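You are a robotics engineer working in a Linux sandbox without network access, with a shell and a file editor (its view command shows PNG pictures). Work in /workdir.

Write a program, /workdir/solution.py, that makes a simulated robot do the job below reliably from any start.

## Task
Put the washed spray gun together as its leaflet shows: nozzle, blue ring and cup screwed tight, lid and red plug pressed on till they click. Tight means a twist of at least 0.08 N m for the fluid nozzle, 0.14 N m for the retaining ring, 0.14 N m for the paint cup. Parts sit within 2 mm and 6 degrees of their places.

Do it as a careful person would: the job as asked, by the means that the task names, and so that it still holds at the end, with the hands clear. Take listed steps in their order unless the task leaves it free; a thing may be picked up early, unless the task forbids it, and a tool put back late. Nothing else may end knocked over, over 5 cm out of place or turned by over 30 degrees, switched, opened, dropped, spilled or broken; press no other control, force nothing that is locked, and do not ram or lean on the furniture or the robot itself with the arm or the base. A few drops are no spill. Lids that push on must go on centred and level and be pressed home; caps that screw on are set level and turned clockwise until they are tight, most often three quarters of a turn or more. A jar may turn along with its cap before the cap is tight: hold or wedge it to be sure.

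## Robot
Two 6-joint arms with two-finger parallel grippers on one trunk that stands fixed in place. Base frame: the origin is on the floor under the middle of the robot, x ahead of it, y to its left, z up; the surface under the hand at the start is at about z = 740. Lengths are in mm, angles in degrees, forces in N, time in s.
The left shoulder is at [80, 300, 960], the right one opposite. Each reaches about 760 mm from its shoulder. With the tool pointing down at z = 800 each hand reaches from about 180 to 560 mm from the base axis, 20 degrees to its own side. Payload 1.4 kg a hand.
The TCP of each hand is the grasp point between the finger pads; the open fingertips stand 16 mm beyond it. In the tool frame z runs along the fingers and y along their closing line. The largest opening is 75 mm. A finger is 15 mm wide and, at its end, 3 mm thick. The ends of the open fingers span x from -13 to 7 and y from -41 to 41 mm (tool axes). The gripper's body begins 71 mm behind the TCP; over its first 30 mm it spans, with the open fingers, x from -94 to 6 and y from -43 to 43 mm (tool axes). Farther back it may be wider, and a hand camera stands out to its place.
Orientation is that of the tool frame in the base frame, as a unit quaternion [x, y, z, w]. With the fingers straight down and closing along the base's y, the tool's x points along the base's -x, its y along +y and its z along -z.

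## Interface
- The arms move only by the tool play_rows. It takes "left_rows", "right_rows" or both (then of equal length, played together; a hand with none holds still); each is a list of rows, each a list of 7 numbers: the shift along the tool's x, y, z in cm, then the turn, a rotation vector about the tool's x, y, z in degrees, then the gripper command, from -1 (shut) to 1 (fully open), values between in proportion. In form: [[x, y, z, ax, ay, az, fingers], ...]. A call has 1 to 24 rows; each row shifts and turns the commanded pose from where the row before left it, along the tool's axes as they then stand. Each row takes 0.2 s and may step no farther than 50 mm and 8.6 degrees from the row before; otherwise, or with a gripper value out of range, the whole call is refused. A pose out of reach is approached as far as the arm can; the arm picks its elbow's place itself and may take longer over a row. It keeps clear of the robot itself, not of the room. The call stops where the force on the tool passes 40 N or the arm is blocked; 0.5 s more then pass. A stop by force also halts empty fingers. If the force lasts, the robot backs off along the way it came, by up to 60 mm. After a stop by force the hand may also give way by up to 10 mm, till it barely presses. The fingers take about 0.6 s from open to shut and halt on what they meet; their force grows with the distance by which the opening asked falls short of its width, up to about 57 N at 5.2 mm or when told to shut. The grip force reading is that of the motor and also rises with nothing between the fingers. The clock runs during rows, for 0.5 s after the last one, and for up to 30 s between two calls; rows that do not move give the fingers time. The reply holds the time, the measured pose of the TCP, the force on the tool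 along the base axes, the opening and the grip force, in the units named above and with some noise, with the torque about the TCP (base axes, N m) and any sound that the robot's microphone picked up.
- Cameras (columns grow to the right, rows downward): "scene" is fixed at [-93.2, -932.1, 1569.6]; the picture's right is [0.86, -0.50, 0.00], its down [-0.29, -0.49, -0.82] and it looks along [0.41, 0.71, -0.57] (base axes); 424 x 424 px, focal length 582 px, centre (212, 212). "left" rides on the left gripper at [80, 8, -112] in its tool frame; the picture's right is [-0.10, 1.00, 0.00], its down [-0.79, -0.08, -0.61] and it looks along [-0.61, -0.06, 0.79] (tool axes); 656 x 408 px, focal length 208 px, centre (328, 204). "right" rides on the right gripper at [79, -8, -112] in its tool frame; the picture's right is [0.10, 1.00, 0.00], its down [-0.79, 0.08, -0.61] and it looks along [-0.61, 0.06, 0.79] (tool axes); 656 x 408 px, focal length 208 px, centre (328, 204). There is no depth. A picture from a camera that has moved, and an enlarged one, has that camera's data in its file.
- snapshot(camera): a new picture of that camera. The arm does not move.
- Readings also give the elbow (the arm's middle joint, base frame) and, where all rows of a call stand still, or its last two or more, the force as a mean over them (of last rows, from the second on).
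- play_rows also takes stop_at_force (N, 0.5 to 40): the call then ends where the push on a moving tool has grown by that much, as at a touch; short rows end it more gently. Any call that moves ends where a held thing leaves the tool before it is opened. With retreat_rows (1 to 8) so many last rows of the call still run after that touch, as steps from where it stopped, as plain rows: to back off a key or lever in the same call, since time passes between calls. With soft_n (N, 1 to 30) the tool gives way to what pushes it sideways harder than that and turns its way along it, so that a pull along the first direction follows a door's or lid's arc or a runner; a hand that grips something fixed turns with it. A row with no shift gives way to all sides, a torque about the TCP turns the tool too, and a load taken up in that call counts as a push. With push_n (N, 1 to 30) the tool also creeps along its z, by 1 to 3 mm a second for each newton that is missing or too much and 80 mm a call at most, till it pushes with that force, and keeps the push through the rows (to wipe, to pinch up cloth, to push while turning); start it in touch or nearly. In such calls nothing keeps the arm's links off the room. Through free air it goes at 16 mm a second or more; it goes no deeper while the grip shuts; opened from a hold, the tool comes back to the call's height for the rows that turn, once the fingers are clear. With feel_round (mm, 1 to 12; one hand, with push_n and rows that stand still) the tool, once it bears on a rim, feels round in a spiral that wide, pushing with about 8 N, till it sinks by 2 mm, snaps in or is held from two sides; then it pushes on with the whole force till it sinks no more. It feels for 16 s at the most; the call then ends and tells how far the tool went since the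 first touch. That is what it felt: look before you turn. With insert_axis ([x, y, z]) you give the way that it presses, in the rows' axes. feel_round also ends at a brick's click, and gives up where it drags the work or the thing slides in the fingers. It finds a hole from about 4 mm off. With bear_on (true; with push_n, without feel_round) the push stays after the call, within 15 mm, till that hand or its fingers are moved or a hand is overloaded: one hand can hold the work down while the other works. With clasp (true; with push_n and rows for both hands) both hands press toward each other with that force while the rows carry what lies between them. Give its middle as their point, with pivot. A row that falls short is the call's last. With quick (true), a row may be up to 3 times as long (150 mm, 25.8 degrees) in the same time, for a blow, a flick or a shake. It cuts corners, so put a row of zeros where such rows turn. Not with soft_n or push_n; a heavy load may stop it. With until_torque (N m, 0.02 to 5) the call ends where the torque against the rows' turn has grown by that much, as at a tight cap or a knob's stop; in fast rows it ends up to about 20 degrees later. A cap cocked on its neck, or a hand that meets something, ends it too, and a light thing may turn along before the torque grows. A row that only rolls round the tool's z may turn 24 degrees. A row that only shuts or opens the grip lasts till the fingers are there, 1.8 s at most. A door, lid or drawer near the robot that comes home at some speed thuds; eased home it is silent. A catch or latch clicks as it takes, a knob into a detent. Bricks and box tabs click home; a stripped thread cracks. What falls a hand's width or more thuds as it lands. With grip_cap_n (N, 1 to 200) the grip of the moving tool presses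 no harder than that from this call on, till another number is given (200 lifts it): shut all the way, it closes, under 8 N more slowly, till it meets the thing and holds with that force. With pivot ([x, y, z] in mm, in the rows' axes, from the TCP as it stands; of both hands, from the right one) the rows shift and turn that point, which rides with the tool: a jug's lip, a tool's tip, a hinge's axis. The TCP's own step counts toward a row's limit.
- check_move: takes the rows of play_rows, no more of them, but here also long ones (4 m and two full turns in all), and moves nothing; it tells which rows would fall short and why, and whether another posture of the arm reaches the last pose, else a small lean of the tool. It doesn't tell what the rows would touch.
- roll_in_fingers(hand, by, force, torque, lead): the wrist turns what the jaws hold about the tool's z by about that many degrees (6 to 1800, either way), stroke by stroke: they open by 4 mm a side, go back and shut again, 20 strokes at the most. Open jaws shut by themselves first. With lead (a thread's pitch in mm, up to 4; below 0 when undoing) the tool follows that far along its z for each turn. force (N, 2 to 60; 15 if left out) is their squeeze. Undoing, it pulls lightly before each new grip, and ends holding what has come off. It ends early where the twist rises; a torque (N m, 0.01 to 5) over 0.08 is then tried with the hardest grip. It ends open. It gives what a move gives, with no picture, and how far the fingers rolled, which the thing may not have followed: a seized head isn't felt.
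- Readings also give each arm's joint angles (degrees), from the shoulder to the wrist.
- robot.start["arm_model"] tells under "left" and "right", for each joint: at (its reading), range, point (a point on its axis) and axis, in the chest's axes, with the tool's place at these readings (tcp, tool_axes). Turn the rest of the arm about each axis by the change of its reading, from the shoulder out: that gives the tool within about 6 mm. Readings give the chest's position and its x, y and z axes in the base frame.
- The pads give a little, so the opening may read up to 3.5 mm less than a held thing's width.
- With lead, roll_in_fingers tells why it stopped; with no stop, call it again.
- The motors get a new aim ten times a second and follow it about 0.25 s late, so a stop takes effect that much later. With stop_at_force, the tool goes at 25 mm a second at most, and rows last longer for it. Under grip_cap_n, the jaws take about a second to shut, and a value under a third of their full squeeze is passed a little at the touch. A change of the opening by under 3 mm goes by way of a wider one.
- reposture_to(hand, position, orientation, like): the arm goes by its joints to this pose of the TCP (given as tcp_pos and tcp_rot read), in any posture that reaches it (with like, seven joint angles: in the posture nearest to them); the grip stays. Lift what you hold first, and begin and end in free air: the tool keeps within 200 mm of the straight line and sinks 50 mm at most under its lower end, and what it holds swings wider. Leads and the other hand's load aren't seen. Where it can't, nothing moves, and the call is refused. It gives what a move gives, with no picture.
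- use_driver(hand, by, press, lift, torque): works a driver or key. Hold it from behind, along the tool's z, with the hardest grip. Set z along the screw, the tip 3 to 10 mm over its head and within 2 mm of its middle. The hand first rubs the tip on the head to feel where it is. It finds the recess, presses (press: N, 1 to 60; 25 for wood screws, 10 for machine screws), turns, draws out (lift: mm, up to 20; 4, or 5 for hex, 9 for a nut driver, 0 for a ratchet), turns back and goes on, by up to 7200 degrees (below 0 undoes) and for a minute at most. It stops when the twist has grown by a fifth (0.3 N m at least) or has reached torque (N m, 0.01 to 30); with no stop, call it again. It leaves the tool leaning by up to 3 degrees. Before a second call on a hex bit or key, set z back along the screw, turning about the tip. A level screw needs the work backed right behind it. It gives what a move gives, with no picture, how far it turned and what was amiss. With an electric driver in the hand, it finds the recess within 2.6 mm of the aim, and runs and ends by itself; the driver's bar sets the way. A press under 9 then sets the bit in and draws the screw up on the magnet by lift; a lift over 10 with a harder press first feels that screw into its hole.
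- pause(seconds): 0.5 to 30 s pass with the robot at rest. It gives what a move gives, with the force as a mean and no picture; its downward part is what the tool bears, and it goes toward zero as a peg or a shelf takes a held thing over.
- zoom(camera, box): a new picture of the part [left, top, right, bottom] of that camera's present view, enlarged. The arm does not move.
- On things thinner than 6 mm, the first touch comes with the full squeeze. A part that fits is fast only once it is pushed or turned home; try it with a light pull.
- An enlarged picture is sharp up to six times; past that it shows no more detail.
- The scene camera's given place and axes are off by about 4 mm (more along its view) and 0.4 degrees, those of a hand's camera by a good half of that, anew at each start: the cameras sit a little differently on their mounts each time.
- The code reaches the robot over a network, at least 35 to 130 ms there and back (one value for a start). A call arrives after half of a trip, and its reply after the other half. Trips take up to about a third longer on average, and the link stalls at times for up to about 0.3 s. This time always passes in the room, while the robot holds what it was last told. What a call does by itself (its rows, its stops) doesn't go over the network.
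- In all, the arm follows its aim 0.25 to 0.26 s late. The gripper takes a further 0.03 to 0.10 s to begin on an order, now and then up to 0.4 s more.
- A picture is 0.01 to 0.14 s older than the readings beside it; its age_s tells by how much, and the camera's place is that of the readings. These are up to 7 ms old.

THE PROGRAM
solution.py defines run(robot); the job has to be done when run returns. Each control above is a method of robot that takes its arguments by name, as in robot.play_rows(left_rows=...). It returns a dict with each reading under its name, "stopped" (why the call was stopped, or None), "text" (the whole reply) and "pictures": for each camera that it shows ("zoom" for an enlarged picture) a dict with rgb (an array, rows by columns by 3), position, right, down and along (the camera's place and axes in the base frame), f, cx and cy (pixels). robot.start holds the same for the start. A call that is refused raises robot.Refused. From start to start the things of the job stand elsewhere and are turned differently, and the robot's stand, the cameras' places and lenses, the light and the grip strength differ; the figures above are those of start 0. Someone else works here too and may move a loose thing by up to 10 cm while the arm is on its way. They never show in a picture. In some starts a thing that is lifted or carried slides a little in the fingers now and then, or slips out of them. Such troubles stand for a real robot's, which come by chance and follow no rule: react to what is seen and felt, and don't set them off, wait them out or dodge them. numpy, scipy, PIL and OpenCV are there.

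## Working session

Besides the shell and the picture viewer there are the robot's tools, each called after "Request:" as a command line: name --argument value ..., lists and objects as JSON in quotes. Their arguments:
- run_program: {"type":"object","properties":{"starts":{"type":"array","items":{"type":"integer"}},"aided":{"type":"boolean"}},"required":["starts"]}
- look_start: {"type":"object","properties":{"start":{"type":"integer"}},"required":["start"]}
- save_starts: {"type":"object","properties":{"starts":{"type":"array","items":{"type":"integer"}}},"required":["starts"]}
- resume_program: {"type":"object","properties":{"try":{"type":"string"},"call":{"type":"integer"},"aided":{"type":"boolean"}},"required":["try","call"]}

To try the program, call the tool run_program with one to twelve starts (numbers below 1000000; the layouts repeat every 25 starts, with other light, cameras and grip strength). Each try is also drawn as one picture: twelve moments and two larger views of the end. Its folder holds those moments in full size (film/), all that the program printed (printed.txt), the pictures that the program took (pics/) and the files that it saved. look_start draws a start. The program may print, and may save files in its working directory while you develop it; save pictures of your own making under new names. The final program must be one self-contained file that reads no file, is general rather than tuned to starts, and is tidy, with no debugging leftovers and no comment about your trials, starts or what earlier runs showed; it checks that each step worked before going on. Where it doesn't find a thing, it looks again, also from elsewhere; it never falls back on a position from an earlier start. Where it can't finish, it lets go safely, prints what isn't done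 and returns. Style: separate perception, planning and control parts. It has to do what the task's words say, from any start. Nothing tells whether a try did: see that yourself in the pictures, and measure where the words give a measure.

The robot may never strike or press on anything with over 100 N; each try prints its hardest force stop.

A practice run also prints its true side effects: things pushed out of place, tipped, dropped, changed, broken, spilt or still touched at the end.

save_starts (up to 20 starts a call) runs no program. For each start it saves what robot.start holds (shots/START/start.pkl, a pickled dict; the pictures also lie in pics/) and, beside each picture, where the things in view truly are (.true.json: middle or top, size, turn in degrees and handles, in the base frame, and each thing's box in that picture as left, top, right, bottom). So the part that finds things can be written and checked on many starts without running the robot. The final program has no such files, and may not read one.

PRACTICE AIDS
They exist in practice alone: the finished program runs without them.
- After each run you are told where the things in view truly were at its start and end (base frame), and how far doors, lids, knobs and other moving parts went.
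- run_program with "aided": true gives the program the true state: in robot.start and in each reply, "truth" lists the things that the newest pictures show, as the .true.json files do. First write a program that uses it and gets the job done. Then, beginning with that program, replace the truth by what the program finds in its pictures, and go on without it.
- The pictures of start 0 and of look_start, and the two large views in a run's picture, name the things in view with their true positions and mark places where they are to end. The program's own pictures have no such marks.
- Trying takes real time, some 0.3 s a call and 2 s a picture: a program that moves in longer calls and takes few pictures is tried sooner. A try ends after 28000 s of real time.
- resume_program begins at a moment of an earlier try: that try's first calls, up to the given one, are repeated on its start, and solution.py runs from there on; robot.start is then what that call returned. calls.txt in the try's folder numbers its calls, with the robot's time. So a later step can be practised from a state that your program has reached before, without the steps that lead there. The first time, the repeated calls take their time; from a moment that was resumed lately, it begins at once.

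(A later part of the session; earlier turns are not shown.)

```bash
cd /workdir && cat src/p_job.py src/o_fitter.py
```

```text
# =====================================================================================
# The job
# =====================================================================================

class Job:
    def __init__(self, robot):
        self.bench = Bench(table=740.0)
        self.mover = Mover(robot, self.bench)
        self.scout = Scout(self.mover, self.bench)
        self.mishaps = (Trouble, robot.Refused, ValueError)
        self.done = []

    def fitter(self, name):
        return Fitter(self.mover, self.scout, self.bench, PARTS[name])

    @property
    def to_do(self):
        return [name for name in PARTS if name not in self.done]

    def carry_out(self):
        for attempt in range(4):
            if not self.bench.places:
                self.try_to("look over the bench", self.scout.survey, attempt)
        for _ in range(len(PARTS) + 4):     # a part that has come off again is fitted anew
            if not (self.bench.places and self.to_do and self.fit(self.to_do[0])):
                break
        if self.to_do:
            print("Not fitted:", ", ".join(self.to_do))
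        else:
            self.try_to("line up the air cap", self.line_up_cap, 3.5)
        self.try_to("take the hands away", self.clear_hands)

    def fit(self, name):
        """Fits a part, after moving aside those that it would bar. Returns whether the job can go on."""
        fitter = self.fitter(name)
        for other in list(filter(fitter.bars, self.bench.loose)):
            self.keep_trying("move", self.make_way, self.fitter(other), 3)
        self.keep_trying("fit", self.mount, fitter, 8)
        return self.to_do[:1] != [name]

    def try_to(self, what, step, *arguments):
        """Returns whether the step worked, and says why if not."""
        try:
            step(*arguments)
            return True
        except self.mishaps as mishap:
            print(f"Could not {what}: {mishap}")
            return False

    def keep_trying(self, verb, step, fitter, attempts):
        """Tries a step with the fitter's part till it works, or an earlier part has to be done again. Ends with the hand empty."""
        name, done = fitter.part.name, list(self.done)
        for attempt in range(attempts):
            if self.done != done or self.try_to(f"{verb} the {name}", step, fitter, attempt):
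                break
            self.try_to("get clear", self.recover, fitter, attempt % 2 or attempt == attempts - 1)
        if fitter.holds:
            self.try_to(f"set the {name} down", fitter.abandon)

    def make_way(self, fitter, attempt):
        if fitter.holds:
            raise Trouble("the hand is not free")
        self.locate(fitter, attempt)
        fitter.move_aside()

    def mount(self, fitter, attempt):
        """Takes the part from wherever it is to its seat."""
        name = fitter.part.name
        if not fitter.holds and name not in self.bench.fitted:
            self.fetch(fitter, attempt)
        if fitter.holds:
            fitter.put_on()
        try:
            if name == "ring":
                self.line_up_cap(2.0)
            if not (fitter.fasten() and fitter.is_seated()):
                fitter.take_off()
                raise Trouble("it did not get to its seat")
            if name in ("air cap", "ring"):
                self.line_up_cap(2.0)
        except Missing as missing:
            if missing.name == name:
                del self.bench.fitted[name]
            raise
        self.done.append(name)

    def locate(self, fitter, attempt):
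        """Sees to it that a loose part and those near it are where the bench has them."""
        bench, name = self.bench, fitter.part.name
        if name not in bench.loose or not self.scout.all_in_place(bench.loose[name].pose.p):
            self.scout.survey(attempt)
        if name not in bench.loose:
            fitter.at_gun = True
            raise Trouble("it is not to be seen")

    def fetch(self, fitter, attempt):
        """Gets the part into a hand. One that no hand can take to the gun as it rests is laid elsewhere first."""
        self.locate(fitter, attempt)
        way = fitter.way_to_gun(self.bench.loose[fitter.part.name])
        if way is None:
            fitter.move_aside()
            way = fitter.way_to_gun(self.bench.loose[fitter.part.name])
        if way is None:
            raise Trouble("no hand can take it to the gun")
        fitter.pick(*way)

    def line_up_cap(self, within):
        """Turns the air cap till its horns are in line with the gun."""
        fitter = self.fitter("air cap")
        fitter.part = replace(fitter.part, pinch=14)
        for _ in range(5):
            self.scout.face_gun(fitter.arm, fitter.seat)
            if not fitter.is_seated():
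                raise Trouble("the air cap is not seated")
            angle = self.bench.out_of_line(self.bench.fitted["air cap"])
            if abs(angle) < within:
                return
            fitter.strokes(angle)
            within += 0.4
        raise Trouble("the air cap does not stay in line")

    def clear_hands(self):
        for arm in self.mover.arms:
            if self.mover.planner(arm).clearance(arm.q) < 10 or arm.grip == -1:
                arm.set_opening(arm.opening + 10)
                arm.lift(40)
        for arm in self.mover.arms:
            self.mover.rest(arm)

    def recover(self, fitter, afresh):
        """After some trouble: gets the hands into free air, and forgets what may no longer be so. afresh: a held part is put away."""
        arm, part, at_gun = fitter.arm, fitter.part, fitter.at_gun
        if fitter.holds:
            if self.mover.planner(arm).clearance(arm.q) < 10:
                arm.lift(25, 20)
            self.mover.rest(self.mover.other(arm))
            if fitter.grasp.span and not afresh and not arm.thudded:
                return
            fitter.put_away()
        self.bench.loose.pop(part.name, None)
        if fitter.at_gun:       # it may have fallen onto its place
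            fitter.note_fitted(part.rest, 0.0)
            self.clear_hands()
            self.scout.face_gun(arm, fitter.seat)
            if not self.scout.find_fitted(arm, part, surely=True):
                del self.bench.fitted[part.name]
        self.clear_hands()
        beneath = [name for name in self.done if PARTS[name].place == part.place]
        if at_gun and beneath and part.name not in self.bench.fitted:
            self.check_again(beneath[-1])

    def check_again(self, name):
        """Takes a part off the list of those done, if it no longer sits as it should."""
        fitter = self.fitter(name)
        self.scout.face_gun(fitter.arm, fitter.seat)
        try:
            if fitter.is_seated():
                return
        except Missing:
            del self.bench.fitted[name]
        self.done.remove(name)


def run(robot):
    Job(robot).carry_out()


# =====================================================================================
# Control: fitting a part
# =====================================================================================

class Fitter:
    """One hand's work on one part, from the table to its seat on the gun."""
    HARD_GRIP = 45.0
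    THREAD_TURNS = 3.0

    def __init__(self, mover, scout, bench, part):
        self.mover, self.scout, self.bench, self.part = mover, scout, bench, part
        self.arm, self.grasp = mover.nearest_first(self.seat)[0], None
        self.tried = []         # the tool's pose in each grasp so far
        self.origin = None      # the tool's pose where it took the part from the table
        self.at_gun = False     # whether the hand has brought the part over its place
        self.turned = 0.0       # how far the part has been screwed on

    @property
    def holds(self):
        return self.arm.load is not None

    @property
    def seat(self):
        return self.bench.over_place(self.part, self.part.seat)

    @property
    def hover(self):
        """A height at which the part is well clear of the gun."""
        return self.bench.stack(self.part.place, self.part.name).shape.top + 22

    def planner(self, arm):
        return Planner(arm, self.bench.obstacles(self.part.name), self.tried)

    # ---- taking

    def way_to_gun(self, body):
        """A hand and its grasp, with which the part can be taken from there to the gun; or None."""
        bench, part = self.bench, PARTS[self.part.name]
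        self.part = part = replace(part, pinch=max(part.pinch, bench.table + 1 - body.lowest))
        yaw = bearing(bench.gun.R[:, 0]) if part.lined_up else None
        for arm, gap in itertools.product(self.mover.nearest_first(body.middle), (FINGER_GAP, 3.5)):
            if grasp := self.planner(arm).fitting_grasp(part, body, self.seat, self.hover - part.seat, yaw, gap):
                return arm, grasp
        return None

    def way_to_move(self, body):
        """A hand, its grasp, and its pose at a place from which the part can be taken to the gun; or None."""
        for gap, arm in itertools.product((FINGER_GAP, 3.5, 2.0), self.mover.nearest_first(body.middle)):
            planner, spots = self.planner(arm), free_spots(self.bench, self.part.name, arm.chain.shoulder)
            for grasp in itertools.islice(planner.moving_grasps(self.part, body, gap), 3):
                for place, pose in itertools.islice(planner.new_places(grasp, spots), 7):
                    if self.way_to_gun(place):
                        return arm, grasp, pose
        return None

    def bars(self, name):
        """Whether this part, once it is on the gun, will leave the hands too little room to take that loose one."""
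        bench, shape, body = self.bench, self.part.shape, self.bench.loose[name]
        if name == self.part.name or self.part.seat + shape.top < self.hover + 10 or np.hypot(*(body.middle - self.seat)[:2]) > 150:
            return False
        obstacles = bench.obstacles(name) + [replace(body_obstacle(Body(shape, upright(self.seat))), pad=8.0)]
        return not any(any(Planner(arm, obstacles).moving_grasps(PARTS[name], body, FINGER_GAP)) for arm in self.mover.arms)

    def move_aside(self):
        """Lays the loose part where it can be taken to the gun from."""
        move = self.way_to_move(self.bench.loose[self.part.name])
        if move is None:
            raise Trouble("no hand can take it")
        self.pick(*move[:2])
        self.lay_down(move[2])
        if not self.scout.find_again(self.part.name):
            raise Trouble("it is not where it was laid")

    def reach_down(self, goal, lift):
        """Brings the open fingers from free air round the part."""
        self.arm.go_line(goal.shifted(lift))
        self.arm.feel_way(goal.shifted(unit(lift) * 3))
        if np.linalg.norm(self.arm.settle(goal, across=0.8)) > 3:
            raise Trouble(f"the fingers do not get round the {self.part.name}")

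    def spot(self, span):
        """The loose part as the hand sees it now; as it was last seen, if it is hidden from there."""
        body = self.bench.loose[self.part.name]
        if in_sight(self.arm.wide_view(), load_points(body), self.bench.bodies(self.part.name)).mean() < 0.5:
            return body
        fit = self.scout.spot(self.arm.picture_of(body.middle, body.shape.reach + span + 4), self.part, body, span)
        if fit is None:
            raise Trouble(f"the {self.part.name} is not where it was")
        self.bench.loose[self.part.name] = fit.body
        return fit.body

    def pick(self, arm, grasp):
        self.arm, self.grasp = arm, grasp
        self.tried.append(grasp.pose)
        self.mover.rest(self.mover.other(arm))
        arm.set_opening(grasp.opening)
        self.mover.travel(arm, grasp.pose.shifted(grasp.lift))
        self.reach_down(grasp.on(self.spot(8)), grasp.lift)
        body = self.spot(2)
        arm.settle(grasp.on(body), across=0.8)
        arm.take(replace(self.part, width=grasp.width), body)
        del self.bench.loose[self.part.name]
        self.origin = arm.tool
        arm.feel_way(arm.raised(16) if in_holder(self.part, body, self.bench.table) else self.origin.shifted(16 * unit(grasp.lift) + UP))
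        arm.go_line(self.origin.shifted(grasp.lift + UP * 16), 60)

    def lay_down(self, pose):
        """Leaves the held part on the table, with the tool in about this pose."""
        arm, lift = self.arm, self.grasp.lift[2]
        arm.model.trim, self.at_gun = np.zeros(3), False
        self.mover.travel(arm, pose.shifted(UP * lift))
        arm.go_line(pose.shifted(UP * 20), 40)
        arm.settle(pose.shifted(UP * 20), across=1.0, height=2.0)
        arm.touch_down(pose.shifted(-4 * UP))
        self.bench.loose[self.part.name] = straightened(arm.held)
        arm.set_opening(self.grasp.opening)
        arm.lift(lift)

    def put_away(self):
        """Leaves the held part where it was taken from, or else at a free spot."""
        spots = free_spots(self.bench, self.part.name, self.arm.chain.shoulder)
        pose = self.origin or next((pose for _, pose in self.planner(self.arm).new_places(self.grasp, spots)), None)
        if pose is None:
            raise Trouble(f"there is no place for the {self.part.name}")
        self.lay_down(pose)

    def abandon(self):
        """Lowers the held part onto whatever is below it, and lets go."""
        arm = self.arm
        for _ in range(3):
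            arm.go_line(arm.tool.shifted(UP * (self.bench.table - arm.held.lowest)), 25, free=False, stop_at_force=8)
        arm.set_opening(self.grasp.opening)
        arm.lift(40)

    def grip_fitted(self):
        """Takes hold of the part where it stands on the gun."""
        _, low, high = self.reach_fitted()
        body = self.bench.fitted[self.part.name]
        self.arm.take(self.part, body)
        self.grasp = Grasp(body, self.arm.tool, self.part.width, self.part.width + 2 * FINGER_GAP, 50 * UP, (low + high) / 2, (low, high))
        self.origin = None

    def take_off(self):
        """Takes the part from the gun again."""
        if self.turned:
            self.strokes(self.turned + 60)
        self.grip_fitted()
        if self.part.fit == "press":
            self.arm.squeeze(self.HARD_GRIP)
        self.arm.go_line(self.arm.raised(self.hover - 16 - self.height), 15, free=False, stop_at_force=25)
        if self.height < self.part.rest + 5:
            self.withdraw()
            raise Trouble(f"the {self.part.name} does not come off")
        del self.bench.fitted[self.part.name]
        self.turned, self.at_gun = 0.0, True

    # ---- setting on

    def holding(self, height):
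        """The tool's pose in which the held part stands upright at this height over its place."""
        tool, held = self.arm.tool, self.arm.held
        level = swing(held.axis, UP)
        tool = tool.turned(level, held.pose.p)
        heading = self.grasp.put
        if self.part.lined_up:
            wanted = tool_heading(tool) + self.bench.out_of_line(held.turned(level))
            heading = np.clip(heading + wrap(wanted - heading, 180), *self.grasp.span)
        tool = tool.turned(UP * wrap(heading - tool_heading(tool)), held.pose.p)
        return tool.shifted(self.bench.over_place(self.part, height) - held.pose.p)

    @property
    def height(self):
        return self.bench.bearings(self.part, self.arm.held)[1] + self.arm.give

    def bring(self):
        self.mover.travel(self.arm, self.holding(self.hover))
        self.scout.post_watcher(self.arm, self.bench.over_place(self.part, self.hover - 22))
        self.scout.find_held(self.arm, self.part)
        self.at_gun = True
        self.arm.settle(self.holding(self.hover - 16), self.arm.load.pose.p, across=1.0, height=2.0)

    def line_up(self, height):
        """Holds the part over its place till the cameras agree that it is."""
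        for _ in range(3):
            self.arm.settle(self.holding(height), self.arm.load.pose.p)
            self.scout.find_held(self.arm, self.part)
            aside, _, tilt = self.bench.bearings(self.part, self.arm.held)
            if aside < 1.3 and tilt < 2:
                return

    def lower(self):
        """Lowers the part to where it rests, feeling round where it meets a rim."""
        part = self.part
        for _ in range(3):
            self.arm.touch_down(self.holding(part.rest - 2.5 * (part.pinch > 0)))
            jam = self.height
            if jam < part.rest + min(3.2, 0.55 * (part.entry - part.rest)):
                return
            self.arm.feel_in(8 if part.fit == "press" else 5)
            if self.height > jam - 1.5:
                return

    def set_on(self):
        """Gets the held part down to where it rests on the gun."""
        arm, part = self.arm, self.part
        for _ in range(3):
            self.line_up(part.entry + 3)
            self.lower()
            self.scout.find_held(arm, part)
            _, reached, tilt = self.bench.bearings(part, arm.held)
            if reached < part.rest + 2.2 and tilt < 5 and not arm.thudded:
                return
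            arm.go_line(arm.raised(self.hover - 16 - reached), 20, free=False, stop_at_force=20)
            if arm.thudded:
                raise Trouble("something has fallen")
            self.scout.find_held(arm, part)
        raise Trouble(f"the {part.name} does not go on")

    def press_home(self):
        """Presses till the part clicks, and eases off without ever pulling."""
        arm, top = self.arm, self.arm.tool
        arm.squeeze(self.HARD_GRIP)
        depth = max(arm.force[2], 0) / 2
        while not arm.clicked and arm.force[2] < 28 and depth < 25:
            depth += 2
            arm.follow([top.shifted(-UP * depth)], free=False, rest=2)
        while arm.force[2] > 13 and depth > 0:
            depth -= 1.5
            arm.follow([top.shifted(-UP * depth)], free=False)

    def withdraw(self):
        """Opens the fingers and lifts them off the gun."""
        arm = self.arm
        arm.set_opening(self.part.width + 2 * FINGER_GAP)
        stack = self.bench.stack(self.part.place)
        arm.lift(stack.pose.p[2] + stack.shape.top + 20 - arm.tool.out(FINGER_CORNER)[2])

    def note_fitted(self, height, yaw):
        """Notes the part as standing upright on the gun."""
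        place = self.bench.over_place(self.part, np.clip(height, self.part.seat, self.part.rest))
        self.bench.fitted[self.part.name] = Body(self.part.shape, upright(place, yaw))
        self.at_gun = False

    def let_go(self, height):
        """Leaves the held part on the gun, where it should now stand at this height."""
        self.note_fitted(height, self.arm.held.yaw)
        self.withdraw()

    def put_on(self):
        """Gets the held part onto the gun, and lets go of it."""
        part = self.part
        self.bring()
        self.arm.clicked = self.arm.thudded = False
        self.set_on()
        if part.fit == "press":
            self.press_home()
        else:
            self.arm.ease_off()
        if part.fit == "screw":
            self.start_thread()
        self.let_go(part.rest if part.fit == "screw" else part.seat)

    def fasten(self):
        """Screws the part tight, or presses it again if it has not clicked. Returns whether it is fast."""
        if self.part.fit == "screw":
            return self.strokes(-5 * 360)
        if self.part.fit == "press" and not self.arm.clicked:
            self.grip_fitted()
            self.press_home()
            self.let_go(self.part.seat)
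        return self.part.fit == "set" or self.arm.clicked

    # ---- turning

    def start_thread(self):
        """The first stroke, in the grip that brought the part."""
        self.mover.rest(self.mover.other(self.arm))
        start = self.holding(self.part.rest - 1.5)
        self.arm.go_round(start, self.arm.held.pose.p, self.grasp.span[0] - tool_heading(start), free=False, until_torque=self.part.torque)
        self.turned = max(tool_heading(start) - tool_heading(self.arm.tool), 0.0)
        self.arm.ease_off()

    def reach_fitted(self):
        """Brings the open fingers of the hand that can best turn the fitted part round it.

        Returns the lean of that hand, and the lowest and highest heading that it can have.
        """
        bench, part = self.bench, self.part
        lift = UP * (bench.stack(part.place).shape.top + 20 - part.seat - part.pinch)
        for arm in self.mover.nearest_first(self.seat):
            if turning := self.planner(arm).best_turning(part, self.seat, lift[2]):
                break
        else:
            raise Trouble(f"there is no room to turn the {part.name}")
        self.arm, (lean, low, high) = arm, turning
        self.mover.rest(self.mover.other(arm))
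        arm.set_opening(part.width + 2 * FINGER_GAP)
        self.mover.travel(arm, grasp_pose(part, self.seat, (low + high) / 2, lean).shifted(lift))
        bench.fitted[part.name] = body = self.look()
        if bench.bearings(part, body)[1] < part.rest + 2:
            self.note_fitted(bench.bearings(part, body)[1], body.yaw)
        self.mover.rest(self.mover.other(arm))
        foot, middle = bench.fitted[part.name].pose.p, (low + high) / 2
        self.reach_down(grasp_pose(part, foot, middle + part.by_flats * wrap(body.yaw - middle, 60), lean), lift + self.seat - foot)
        return turning

    def strokes(self, angle):
        """Turns the part where it stands on the gun by this angle (clockwise if negative), stroke by stroke.

        Ends early where a screwed part resists in two strokes running, and returns whether it did.
        """
        lean, low, high = self.reach_fitted()
        arm, part = self.arm, self.part
        way, end, resisted = np.sign(angle), tool_heading(arm.tool), 0
        while angle * way > 0.5 and resisted < 2:
            body = self.bench.fitted[part.name]
            stroke = min(angle * way, high - low)
            start = (low + high) / 2 - way * stroke / 2
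            start += part.by_flats * way * ((way * (body.yaw - start) + 5) % 60 - 5)
            pose = grasp_pose(part, body.pose.p, start, lean)
            arm.go_round(grasp_pose(part, body.pose.p, end, lean), body.pose.p, start - end, step=8)
            arm.settle(pose, across=1.0, height=1.2)
            asked = np.clip(start + way * stroke, low, high) - start
            turned, resists = self.stroke(pose, body, asked, gently=resisted > 0)
            resisted = (resisted + 1 if abs(turned) < 30 else 1) if resists else 0
            angle, end = angle - (way * max(way * turned, 20) if part.fit == "screw" else angle), start + turned
        self.withdraw()
        self.mover.travel(arm, arm.tool.turned(UP * ((low + high) / 2 - tool_heading(arm.tool)), self.seat))
        return resisted == 2

    def stroke(self, pose, body, angle, gently):
        """Grips the part in this pose, turns it and lets go. Returns how far the hand turned, and whether the part resisted."""
        arm, part = self.arm, self.part
        screwed, height = part.fit == "screw", self.bench.bearings(part, body)[1]
        lead = screwed * (part.rest - part.seat) / self.THREAD_TURNS / 360
        arm.grip_part(part, self.HARD_GRIP if screwed else part.squeeze)
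        before = tool_heading(arm.tool)
        stopped = arm.go_round(pose, body.pose.p, angle, -lead * angle, step=3 if gently else 6, free=False,
                               until_torque=(part.torque or 0.3) * (2 if angle > 0 else 1))
        turned = wrap(tool_heading(arm.tool) - before)
        self.turned = max(self.turned - screwed * turned, 0.0)
        arm.set_opening(part.width + 2 * FINGER_GAP)
        self.note_fitted(height + lead * turned, tool_heading(arm.tool) if part.by_flats else body.yaw + turned)
        return turned, "torque" in (stopped or "")

    # ---- checking

    def look(self, good=lambda body: True):
        """The part as it stands on the gun; seen from another side too, if it seems amiss."""
        seen = None
        for apart in (60, 40, 80):
            seen = self.scout.find_fitted(self.arm, self.part, apart) or seen
            if seen and good(seen):
                break
        if seen is None:
            raise Missing(self.part.name)
        return seen

    def sits(self, body):
        part = self.part
        aside, height, tilt = self.bench.bearings(part, body)
        proud = 0.9 * (part.rest - part.seat) if part.fit == "press" else 1.7
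        return aside < 2.6 and -1.7 < height - part.seat < proud and tilt < 4.5

    def is_seated(self):
        part, body = self.part, self.look(self.sits)
        self.bench.fitted[part.name] = body
        if self.sits(body):
            loosely = part.fit == "set" and self.bench.bearings(part, body)[0] > 0.8
            self.bench.fitted[part.name] = Body(part.shape, upright([*(body.pose.p if loosely else self.seat)[:2], self.seat[2]], body.yaw))
        return self.sits(body)
```

```bash
cd /workdir && cat src/m_control.py src/n_scout.py
```

```text
# =====================================================================================
# Control: one arm
# =====================================================================================

class Trouble(Exception):
    """A step did not go as it should."""


class Missing(Trouble):
    """A part is not on the gun where it should be."""

    def __init__(self, name):
        super().__init__(f"the {name} is not on the gun")
        self.name = name


def blend(a, b, t):
    return Pose(a.p + t * (b.p - a.p), turn(t * rotvec(b.R @ a.R.T)) @ a.R)


def eased(count):
    """Shares of a way, one for each row, that start and end gently."""
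    speeds = np.minimum(1.0, np.minimum(np.arange(1, count + 1), np.arange(count, 0, -1)) / 2.5)
    return np.cumsum(speeds) / speeds.sum()


class Arm:
    """Moves one hand in true coordinates, and takes its pictures."""
    FULL_OPENING = 75.0
    FRICTION = np.array([0.06, 0.17, 0.1, 0.2, 0.15, 0.22])     # how far each joint trails its aim
    STRAY_STEP = 1.4
    GIVE = 0.17         # mm by which the hand is higher than it reads, for each newton that it bears down with

    def __init__(self, robot, hand):
        self.robot, self.hand = robot, hand
        self.model = ArmModel(robot.start, hand)
        self.chain = self.model.chain
        self.q, self.slack = self.chain.at.copy(), np.zeros(6)
        self.read(robot.start)
        self.aim = self.q.copy()            # the joint angles that the last command asks for
        self.doubt = 1.0                    # how unsure that is, as a share of the scatter of one move
        self.learnt = np.zeros(6)           # by how much that has been corrected in all
        self.grip = 2 * self.opening / self.FULL_OPENING - 1
        self.load = None                    # the held body, in the tool's frame
        self.load_width = 0.0
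        self.clicked = False                # whether something has snapped in, and not popped out since
        self.thudded = False                # whether something has been heard to fall

    def read(self, reply):
        read = Pose(np.array(reply[self.hand + "_tcp_pos"]), Rotation.from_quat(reply[self.hand + "_tcp_rot"]).as_matrix())
        coarse = np.array(reply[self.hand + "_joint angles"])[Chain.USED]
        q = self.chain.solve(read, coarse)
        self.moved_to(coarse if q is None else q)
        self.opening = reply[self.hand + "_opening"]
        self.force = np.array(reply[self.hand + "_force"])
        self.torque = np.array(reply[self.hand + "_wrist_torque"])

    def moved_to(self, q):
        """Each link trails its motor within the joint's play."""
        self.slack = np.clip(self.slack - (q - self.q) / ArmModel.PRIOR[9], -1, 1)
        self.q = q

    @property
    def tool(self):
        return self.model.tool(self.q, self.slack)

    @property
    def give(self):
        return self.GIVE * max(self.force[2], 0)

    @property
    def held(self):
        return Body(self.load.shape, self.tool @ self.load.pose)

    @held.setter
    def held(self, body):
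        self.load = Body(body.shape, self.tool.inverse() @ body.pose)

    def paced(self, aims):
        """The same way with more rows where they would be too long, or where the joints stray fast from their readings and so lag."""
        rows = []
        for a, b in zip([self.aim, *aims], aims):
            step, stray = self.chain.pose(a).inverse() @ self.chain.pose(b), np.abs(self.model.errors(b) - self.model.errors(a)).max()
            count = max(np.linalg.norm(step.p) / 46, np.linalg.norm(rotvec(step.R)) / 8.3, stray / self.STRAY_STEP)
            rows += list(np.linspace(a, b, int(count) + 2)[1:])
        return rows

    def play(self, aims, rest=0, **options):
        """Commands these joint angles, a row each, and then rows that stand still. Returns why it stopped short, or None."""
        aims = self.paced(aims) + [None] * rest
        for first in range(0, len(aims), 24):
            rows, before = [], self.chain.pose(self.aim)
            for q in aims[first:first + 24]:
                row = np.zeros(6)
                if q is not None:       # the robot takes shifts to a tenth of a millimetre
                    step = before.inverse() @ self.chain.pose(q)
                    row = np.round(np.r_[step.p / 10, rotvec(step.R)], 2)
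                    before, self.aim = before @ Pose(10 * row[:3], turn(row[3:])), q
                rows.append([*row.tolist(), float(np.clip(self.grip, -1, 1))])
            reply = self.robot.play_rows(**{self.hand + "_rows": rows}, **options)
            self.read(reply)
            self.thudded |= "thud" in str(reply.get("heard"))
            for sound in re.findall("snap|pop", str(reply.get("heard"))):
                self.clicked = sound == "snap"
            stopped = reply["stopped"] or next((line for line in reply["text"].splitlines() if "out of reach" in line), None)
            exact = self.chain.solve(before, self.aim)
            if stopped or exact is None:
                self.aim, self.doubt = self.q.copy(), 2.0
            else:
                self.aim = exact
            if self.load and self.opening < self.load_width / 2:
                self.load = None
                raise Trouble("the part slipped out of the fingers")
            if stopped:
                return stopped
        return None

    def learn(self, expected, way):
        """Where the joints come to rest in free air tells what the command truly asks for."""
        self.doubt += 0.04 + np.abs(way).max() / 40
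        gain = self.doubt / (1 + self.doubt)
        correction = gain * (self.q - expected)
        self.aim, self.learnt, self.doubt = self.aim + correction, self.learnt + correction, self.doubt * (1 - gain)

    def joint_rows(self, start, goal, step):
        for count in range(1, 200):
            aims = [start + t * (goal - start) for t in eased(count)]
            poses = [self.chain.pose(q) for q in [start] + aims]
            if all(np.linalg.norm(b.p - a.p) <= step and np.linalg.norm(rotvec(b.R @ a.R.T)) <= step * 3 / 16 for a, b in zip(poses, poses[1:])):
                return aims

    def go_joints(self, path, paces, rest=0):
        """A move through free air by way of these joint angles, with rows as long as the paces at most."""
        way = path[-1] - ([self.q] + path)[-2]
        corners = [self.aim] + path[:-1] + [path[-1] + np.sign(way) * self.FRICTION]
        stopped = self.play([q for leg in zip(corners, corners[1:], paces) for q in self.joint_rows(*leg)], rest)
        if not stopped:
            self.learn(path[-1], way)
        return stopped

    def reaches(self, pose):
        q = self.model.motor_angles(pose, self.q)
        return q is not None and self.chain.margin(q) > 2 and self.model.bend(q) > 29

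    def angles_for(self, goal, guess=None):
        """The motor angles for a true pose that is approached from where the arm stands."""
        q = self.model.motor_angles(goal, self.q if guess is None else guess, self.slack)
        if q is None or self.chain.margin(q) < 1.5:
            raise Trouble("a pose is out of reach")
        slack = np.where(np.abs(q - self.q) > 0.03, -np.sign(q - self.q), self.slack)
        return q + self.model.errors(q, self.slack) - self.model.errors(q, slack)

    def follow(self, poses, start=None, free=True, rest=0, **options):
        """Takes the tool through true poses, a row each, leading each joint by its friction."""
        aims, first = [], self.q if start is None else self.angles_for(start)
        before = first
        for pose in poses:
            q = self.angles_for(pose, before)
            aims.append(q + np.clip(4 * (q - before) / max(np.abs(q - before).max(), 0.2), -1, 1) * self.FRICTION)
            before = q
        stopped = self.play(aims, rest, **options)
        if free and not stopped:
            self.learn(before, before - first)
        return stopped

    def go_line(self, goal, speed=100.0, start=None, **options):
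        """A straight move at about this speed (mm a second)."""
        start = start or self.tool
        count = max(np.linalg.norm(goal.p - start.p) / (0.2 * speed), np.linalg.norm(rotvec(goal.R @ start.R.T)) / 6)
        return self.follow([blend(start, goal, t) for t in eased(int(np.ceil(count + 1.5)))], start, **options)

    def raised(self, height):
        """The tool's pose at this height over where it is; where that is out of reach, also drawn back."""
        for slant in (0.0, 0.4, 0.8, 1.5):
            goal = self.tool.shifted(height * (UP - slant * level_way(tool_heading(self.tool))))
            if self.reaches(goal):
                break
        return goal

    def lift(self, height, speed=40.0):
        self.go_line(self.raised(height), speed)

    def touch_down(self, goal):
        """Lowers the tool step by step to the goal, or till it bears on something."""
        left, behind = self.tool.p[2] + self.give - goal.p[2], 0.0
        while left > 0 and (self.force[2] < 4.5 or behind < 1.2):
            start, left = goal.shifted(UP * left), max(left - 2.5, 0)
            stopped = self.go_line(goal.shifted(UP * left), 10, start=start, free=False, stop_at_force=15)
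            behind = self.tool.p[2] + self.give - goal.p[2] - left
            if stopped and behind > 2:
                return

    def ease_off(self):
        """Stops bearing down."""
        for _ in range(3):
            if self.force[2] > 4:
                self.follow([self.tool.shifted(UP * self.give)], free=False)

    def feel_way(self, goal, force=15.0):
        """A slow straight move that gives up where it meets something. Friction alone can stop it once."""
        if all(self.go_line(goal, 25, stop_at_force=force) for _ in range(3)):
            raise Trouble("something is in the hand's way")

    def go_round(self, start, point, angle, sink=0.0, step=6.0, **options):
        """Turns the tool from the start pose about the upright through a point, sinking as it goes, as far as it reaches."""
        poses = [start.turned(UP * angle * t, point).shifted(-UP * sink * t) for t in eased(int(np.ceil(abs(angle) / step + 1.5)))]
        return self.follow(list(itertools.takewhile(self.reaches, poses)), start, **options)

    def settle(self, goal, point=FINGER_CORNER, across=0.6, height=1.0, tries=10):
        """Brings a point of the tool to its place in the goal pose; each move scatters, so it may take several. Returns the miss."""
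        learnt, misses = self.learnt, []
        while True:
            miss = goal.out(point) - self.tool.out(point)
            twist = np.linalg.norm(rotvec(goal.R @ self.tool.R.T))
            if np.hypot(*miss[:2]) < across and abs(miss[2]) < height and twist < 1:
                return miss
            misses.append(miss)
            lasting = len(misses) > 3 and np.linalg.norm(np.mean(misses[-3:], 0)) > 1.3
            bears = self.force[2] > 10 and miss[2] < 0
            if bears or len(misses) > tries:
                if bears or lasting:        # something holds the tool back, so its misses have told nothing of the command
                    self.aim, self.learnt = self.aim - (self.learnt - learnt), learnt
                return miss
            self.doubt += 0.4 * lasting
            if max(np.linalg.norm(miss), twist) > 4:
                self.go_line(goal, 25)
            else:
                self.follow([goal])

    def feel_in(self, force):
        """Lets the held part, which bears on a rim, feel its way down."""
        stopped = self.play([], rest=3, push_n=force, feel_round=3, insert_axis=(self.chain.pose(self.q).R.T @ -UP).tolist())
        self.aim, self.doubt = self.q.copy(), 2.0
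        for depth in (1.5, 3, 4.5):     # a search that runs out leaves the command far astray; only a stop sets it right
            stopped = stopped or self.follow([self.tool.shifted(-UP * depth)], free=False, stop_at_force=0.5)

    def set_opening(self, opening):
        self.grip, self.load = float(np.clip(2 * opening / self.FULL_OPENING - 1, -1, 1)), None
        self.play([], rest=2, grip_cap_n=200)

    def squeeze(self, force):
        self.grip = -1.0
        self.play([], rest=2, grip_cap_n=force)

    def grip_part(self, part, force):
        self.squeeze(force)
        if not -4.5 < self.opening - part.width < 3.5:
            raise Trouble(f"the fingers did not get the {part.name}")

    def take(self, part, body):
        """Shuts the fingers on a part, which they draw to their middle."""
        self.grip_part(part, part.squeeze)
        local = self.tool.inverse() @ body.pose
        self.load, self.load_width = Body(body.shape, local.shifted(-local.p * [0, 1, 0])), self.opening

    def picture(self, box=None):
        """A view from the hand's camera, enlarged to the box if one is given."""
        if box is None:
            picture = self.robot.snapshot(camera=self.hand)["pictures"][self.hand]
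        else:
            picture = self.robot.zoom(camera=self.hand, box=[int(round(v)) for v in box])["pictures"]["zoom"]
        q = self.chain.solve(camera_pose(picture) @ self.model.given_mount.inverse(), self.q)
        if q is not None:
            self.moved_to(q)
        return self.view(picture)

    def view(self, picture):
        tool = self.tool
        return View(np.asarray(picture["rgb"]), picture["f"], np.array([picture["cx"], picture["cy"]]) - 0.5, self.hand,
                    self.q.copy(), self.slack.copy(), self.opening, tool, tool @ self.model.mount())

    def wide_view(self):
        """What the camera would take in as it stands, without a new picture."""
        return self.view(self.robot.start["pictures"][self.hand])

    def picture_of(self, point, radius):
        """An enlarged view of the ball round a point."""
        wide = self.wide_view()
        height, width = wide.rgb.shape[:2]
        ball = point + radius * np.vstack([wide.camera.R.T, -wide.camera.R.T])
        pixels = wide.project(ball)[0]
        low, high = pixels.min(0), pixels.max(0)
        half = np.array([width, height]) / 2 * np.clip(((high - low) / [width, height]).max(), 1 / 6, 0.98)
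        middle = np.clip((low + high) / 2, half, [width, height] - half)
        return self.picture([*(middle - half), *(middle + half)])


class Mover:
    """Takes the two arms from place to place without touching anything."""

    def __init__(self, robot, bench):
        self.arms = [Arm(robot, hand) for hand in HANDS]
        self.bench = bench

    def other(self, arm):
        return self.arms[1 - self.arms.index(arm)]

    def nearest_first(self, point):
        return sorted(self.arms, key=lambda arm: np.linalg.norm(point - arm.chain.shoulder))

    def planner(self, arm, without=None):
        other = self.other(arm)
        load = [body_obstacle(other.held)] if other.load else []
        return Planner(arm, self.bench.obstacles(without) + arm_obstacles(other, other.q) + load)

    def travel(self, arm, goal):
        """Takes the arm on a free way to a pose or to joint angles."""
        planner = self.planner(arm)
        path = planner.path(planner.angles(goal) if isinstance(goal, Pose) else goal)
        if path is None:
            raise Trouble("there is no free way")
        if arm.go_joints(path, planner.paces(path)):
            raise Trouble("a move was stopped")

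    def rest(self, arm):
        arm.model.trim = np.zeros(3)
        q = self.planner(arm).rest_angles()
        if np.abs(q - arm.q).max() > 3:
            self.travel(arm, q)


# =====================================================================================
# Control: looking round
# =====================================================================================

SWEEP = (       # poses of the left hand, mirrored for the right: x, y, z, heading, lean, roll
    (330, 300, 960, -10, 45, 0), (370, 150, 1030, -25, 55, 50), (290, 130, 940, -5, 50, -50), (330, 140, 960, -5, 0, 0),
    (400, 60, 990, -10, 20, 0), (340, 80, 1040, -45, 45, 0), (490, 170, 970, -5, 15, 0), (540, 260, 1010, 0, 55, 25),
    (480, 340, 1000, -30, 40, -40), (450, 400, 1020, -35, 60, -20), (380, 270, 950, -50, 20, 20), (280, 250, 1060, 15, 40, -30))


class Scout:
    """Moves the cameras about to find things, and keeps the bench up to date."""

    def __init__(self, mover, bench):
        self.mover, self.bench = mover, bench
        self.anchors = {}       # for a hand and a place on the gun: the joint angles and the trim at its last good look

    def sweep(self, shift):
        """Pictures of the bench from all round."""
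        views = []
        for arm in self.mover.arms:
            side = SIDE[arm.hand]
            arm.set_opening(arm.FULL_OPENING)
            for x, y, z, heading, lean, roll in SWEEP:
                planner = self.mover.planner(arm)
                q = planner.angles(Pose((np.array([x, y, z]) + shift) * [1, side, 1], tool_axes(side * heading, lean, side * roll)))
                path = planner.path(q) if q is not None and planner.clearance(q) > 10 else None
                if path and not arm.go_joints(path, planner.paces(path), rest=2):
                    views.append(arm.picture())
            self.mover.rest(arm)
        return views

    def calibrate(self, views):
        """Learns from the views where the hands truly are, how the table lies and what stands tall on it."""
        bench, models = self.bench, {arm.hand: arm.model for arm in self.mover.arms}
        sightings = match_tracks(views)
        if len(sightings) < 500:
            raise Trouble("the pictures show too little to go by")
        points = firm_points(views, sightings, *calibrate(models, views, sightings))
        bench.palettes = {hand: Palette([view for view in views if view.hand == hand], bench.table) for hand in HANDS}
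        stand, bench.table = levelling(fit_table(views, bench.palettes, bench.table), np.array([450.0, 0.0]))
        for model in models.values():
            model.stand = stand
        for view in views:
            view.tool, view.camera = stand @ view.tool, stand @ view.camera
        bench.boards = find_boards(stand.out(points), bench.table)

    def survey(self, attempt):
        """Finds the gun, if it is not yet known, and all that stands on the table; at each attempt from other places."""
        bench, views = self.bench, self.sweep(min(attempt, 1) * 25 * level_way(140 * attempt))
        if not bench.palettes:
            self.calibrate(views)
        if not bench.places:
            self.find_gun(Volume(views, bench.palettes, bench.table, [HEAD_BLOB.colour, INLET_BLOB.colour], Grid(3), 190))
        self.find_parts(Volume(views, bench.palettes, bench.table, [*COLOURS, "table"], Grid(3), 111))

    def find_gun(self, volume):
        shapes, (aside, higher) = {"head": HEAD, "inlet": INLET}, INLET_FROM_HEAD
        for _, *guesses in volume.gun_candidates():
            self.bench.places = {name: Body(shape, upright(guess)) for (name, shape), guess in zip(shapes.items(), guesses)}
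            middle = np.mean(guesses, 0) - 15 * UP
            if all(self.aim_camera(arm, middle, (-10, 0, 10), (25, 35)) for arm in self.mover.arms):
                fits = {name: spot_place([arm.picture_of(body.middle, 42) for arm in self.mover.arms], body.shape, body.pose.p)
                        for name, body in self.bench.places.items()}
                apart = fits["inlet"].body.pose.p - fits["head"].body.pose.p
                if min(fit.support for fit in fits.values()) > FAIR_SUPPORT and np.hypot(np.hypot(*apart[:2]) - aside, apart[2] - higher) < 4:
                    self.bench.places = {name: fit.body for name, fit in fits.items()}
                    return
        self.bench.places = {}
        raise Trouble("the gun is not to be seen")

    def find_parts(self, volume):
        bench = self.bench
        fixed = volume.covered(gun_obstacles(bench.gun), 8) | volume.covered(bench.boards, 12, range(10, 300, 20)) | (volume.seen[1] < 0.5)
        guesses = volume.guesses([part for name, part in PARTS.items() if name not in bench.fitted], fixed)
        guessed = {name: Body(PARTS[name].shape, upright(places[0])) for name, places in guesses.items()}
        bench.loose, bench.unknown = dict(guessed), []
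        for name in sorted(guesses, key=lambda name: -guesses[name][0][1]):
            del bench.loose[name]
            body = next(filter(None, (self.find_part(PARTS[name], guess) for guess in guesses[name])), None)
            if body is None:
                bench.unknown.append(guessed[name])
                continue
            bench.loose[name] = body
            if in_holder(PARTS[name], body, bench.table):
                bench.holders[name] = disc([*body.pose.p[:2], bench.table], 15, PARTS[name].holder[1])
        bench.unknown = [a for a in bench.unknown if all(np.hypot(*(a.middle - b.middle)[:2]) > a.shape.radius + 25 for b in bench.bodies())]
        standing = [body_obstacle(body) for name, body in bench.loose.items() if not in_holder(PARTS[name], body, bench.table)]
        bench.clutter = volume.clutter(fixed | volume.covered(standing, 8, (4, 14, 24)), bench.holders.values())

    def find_part(self, part, guess):
        """The part as it rests near a guessed place, or None; looked at closely, from two sides if need be."""
        bench, span = self.bench, 10 + part.shape.radius / 2
        trials = [Body(part.shape, upright([*guess[:2], bench.table + foot])) for foot in part.feet]
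        views, fair = [], []
        while len(views) < 2 and (view := self.view_of(Body(part.shape, upright(guess)), span + 4, *views)):
            views.append(view)
            fits = [self.spot(view, part, trial, span) for trial in trials]
            fit = max(filter(None, fits), key=lambda fit: fit.support + 0.05 * (fit is fits[0]), default=None)
            if fit and fit.support > GOOD_SUPPORT:
                return fit.body
            fair += [fit] * bool(fit)
        fallen = views and spot_fallen(views, bench.palettes, part, trials[-1].pose.p, span, bench.bodies(part.name))
        fits = [fallen] * bool(fallen) + fair * (len(fair) == len(views))
        return max(fits, key=lambda fit: fit.support + 0.03 * (fit is not fallen)).body if fits else None

    def find_again(self, name):
        """Looks for a loose part about where it was. Returns whether it is there."""
        body = self.find_part(PARTS[name], self.bench.loose[name].middle - PARTS[name].shape.middle)
        if body:
            self.bench.loose[name] = body
        return body is not None

    def spot(self, view, part, guess, span):
        return spot_part(view, self.bench.palettes[view.hand], part, guess, span, self.bench.table, self.bench.bodies(part.name))

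    def is_in_place(self, name):
        """Whether a loose part still rests where it did; looked at from two sides if need be."""
        body, views = self.bench.loose[name], []
        while len(views) < 2 and (view := self.view_of(body, 6, *views)):
            if self.spot(view, PARTS[name], body, 6):
                return True
            views.append(view)
        return False

    def all_in_place(self, point):
        return all(self.is_in_place(name) for name, body in self.bench.loose.items() if np.linalg.norm(body.pose.p - point) < 200)

    def aim_camera(self, arm, point, asides, elevations, dislike=lambda eye: 0.0):
        """Sets a camera on a point, from about the side of its shoulder. Returns whether that could be done."""
        planner = self.mover.planner(arm)
        q = planner.viewpoint(point, planner.facing(point) + np.array(asides), elevations, (240, 280, 330, 390), dislike)
        path = planner.path(q)
        if path is not None and np.abs(q - arm.q).max() > 3:
            arm.go_joints(path, planner.paces(path))
        return path is not None and np.abs(q - arm.q).max() < 10

    def view_of(self, body, span, unlike=None):
        """An enlarged view of a body on the table, from another side than the view `unlike`; or None."""
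        radius = body.shape.reach + span
        ball = body.middle + radius * np.vstack([np.eye(3), -np.eye(3)])
        for arm in self.mover.nearest_first(body.middle):
            sight, wide = Planner(arm, self.bench.obstacles()), arm.wide_view()

            def dislike(eye):
                line = body.middle - eye
                if unlike and angle_between(line, body.middle - unlike.camera.p) < 25:
                    return np.inf
                return 2 * sight.blockage(eye, body) + max(angle_between(line, -UP) - 50, 0) / 40
            line = body.middle - wide.camera.p
            if np.linalg.norm(line) > 360 or angle_between(line, -UP) < 25 or dislike(wide.camera.p) > 0.3 or not in_sight(wide, ball).all():
                self.mover.rest(self.mover.other(arm))
                if not self.aim_camera(arm, body.middle, (0, -20, 20, -40, 40), (45, 58, 33), dislike):
                    continue
            return arm.picture_of(body.middle, radius)
        return None

    def face_gun(self, arm, point):
        """Sees to it that a hand's camera has a point of the gun well in view."""
        wide = arm.wide_view()
        line = point - wide.camera.p
        if np.linalg.norm(line) > 300 or angle_between(line, -UP) < 45 or not in_sight(wide, point + 15 * np.vstack([np.eye(3), -np.eye(3)])).all():
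            self.mover.rest(self.mover.other(arm))
            if not self.aim_camera(arm, point, (-10, 0, 10), (25, 35)):
                raise Trouble("the hand finds no place to look from")

    def post_watcher(self, arm, point, apart=60):
        """Sets the other hand's camera where it sees the point from the side of this one's."""
        watcher, facing = self.mover.other(arm), bearing(point - arm.wide_view().camera.p)

        def dislike(eye):
            return ((abs(wrap(bearing(point - eye) - facing)) - apart) / 30) ** 2
        if watcher.opening > 10:
            watcher.set_opening(4)
        if not self.aim_camera(watcher, point, range(-50, 51, 10), (20, 30), dislike):
            raise Trouble("the other hand finds no place to look from")

    def views_at_gun(self, arm, part, body):
        """Views from both hands of a body at the part's place, set right by that place; and what may hide the body."""
        place = self.bench.stack(part.place, part.name)
        beside = [self.bench.stack(name) for name in self.bench.places if name != part.place]
        heights = [b.pose.p[2] + z for b in (place, body) for z in (b.shape.bottom, b.shape.top)]
        middle = np.array([*place.pose.p[:2], (min(heights) + max(heights)) / 2])
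        views = []
        for looker in (arm, self.mover.other(arm)):
            view, other = looker.picture_of(middle, np.ptp(heights) / 2 + 14), self.mover.other(looker)
            view.foreign = (other.tool, other.opening)
            self.set_right(looker, view, part.place, place, beside + [body.shifted(1.5 * UP)])
            views.append(view)
        return views, beside + [place]

    def set_right(self, arm, view, name, place, others):
        """Trims an arm, and its view, by a place on the gun; the less the arm has moved since it last saw that, the less it can be off."""
        last_q, trim = self.anchors.get((arm.hand, name), (None, np.zeros(3)))
        view.camera, view.tool = (pose.shifted(trim - arm.model.trim) for pose in (view.camera, view.tool))
        moved = np.inf if last_q is None else np.abs(arm.q - last_q).max()
        shift = anchor(view, place, min(2 + moved / 12, 6), others) if moved > 0.2 else None
        if shift is not None:
            trim = trim + shift
            self.anchors[arm.hand, name] = arm.q, trim
        arm.model.trim = trim

    def find_held(self, arm, part):
        """Finds how the held part stands at the gun, and so how it lies in the fingers."""
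        for apart in (None, 40, 80):
            if apart:
                self.post_watcher(arm, arm.held.pose.p, apart)
            views, others = self.views_at_gun(arm, part, arm.held)
            spins = arm.held.spins(10) if apart else arm.held.turns(UP, (-6, 6) if part.shape.period else ())
            fit = relate(views, arm.held.turns(arm.tool.R[:, 1], (0, -8, 8, -16, 16, -24, 24)) + spins, (10, 10, 12), others)
            if fit.support > FAIR_SUPPORT:
                arm.held = fit.body
                return
        raise Trouble(f"the {part.name} is not to be seen in the fingers")

    def find_fitted(self, arm, part, apart=60, surely=False):
        """The part as it stands free on the gun, or None. surely: it takes more to be believed."""
        body = self.bench.fitted[part.name]
        self.post_watcher(arm, body.middle, apart)
        views, others = self.views_at_gun(arm, part, body)
        fit = relate(views, body.spins(), (3, 3, part.entry - part.seat + 2), others)
        return fit.body if fit.support > (GOOD_SUPPORT if surely else FAIR_SUPPORT) else None
```

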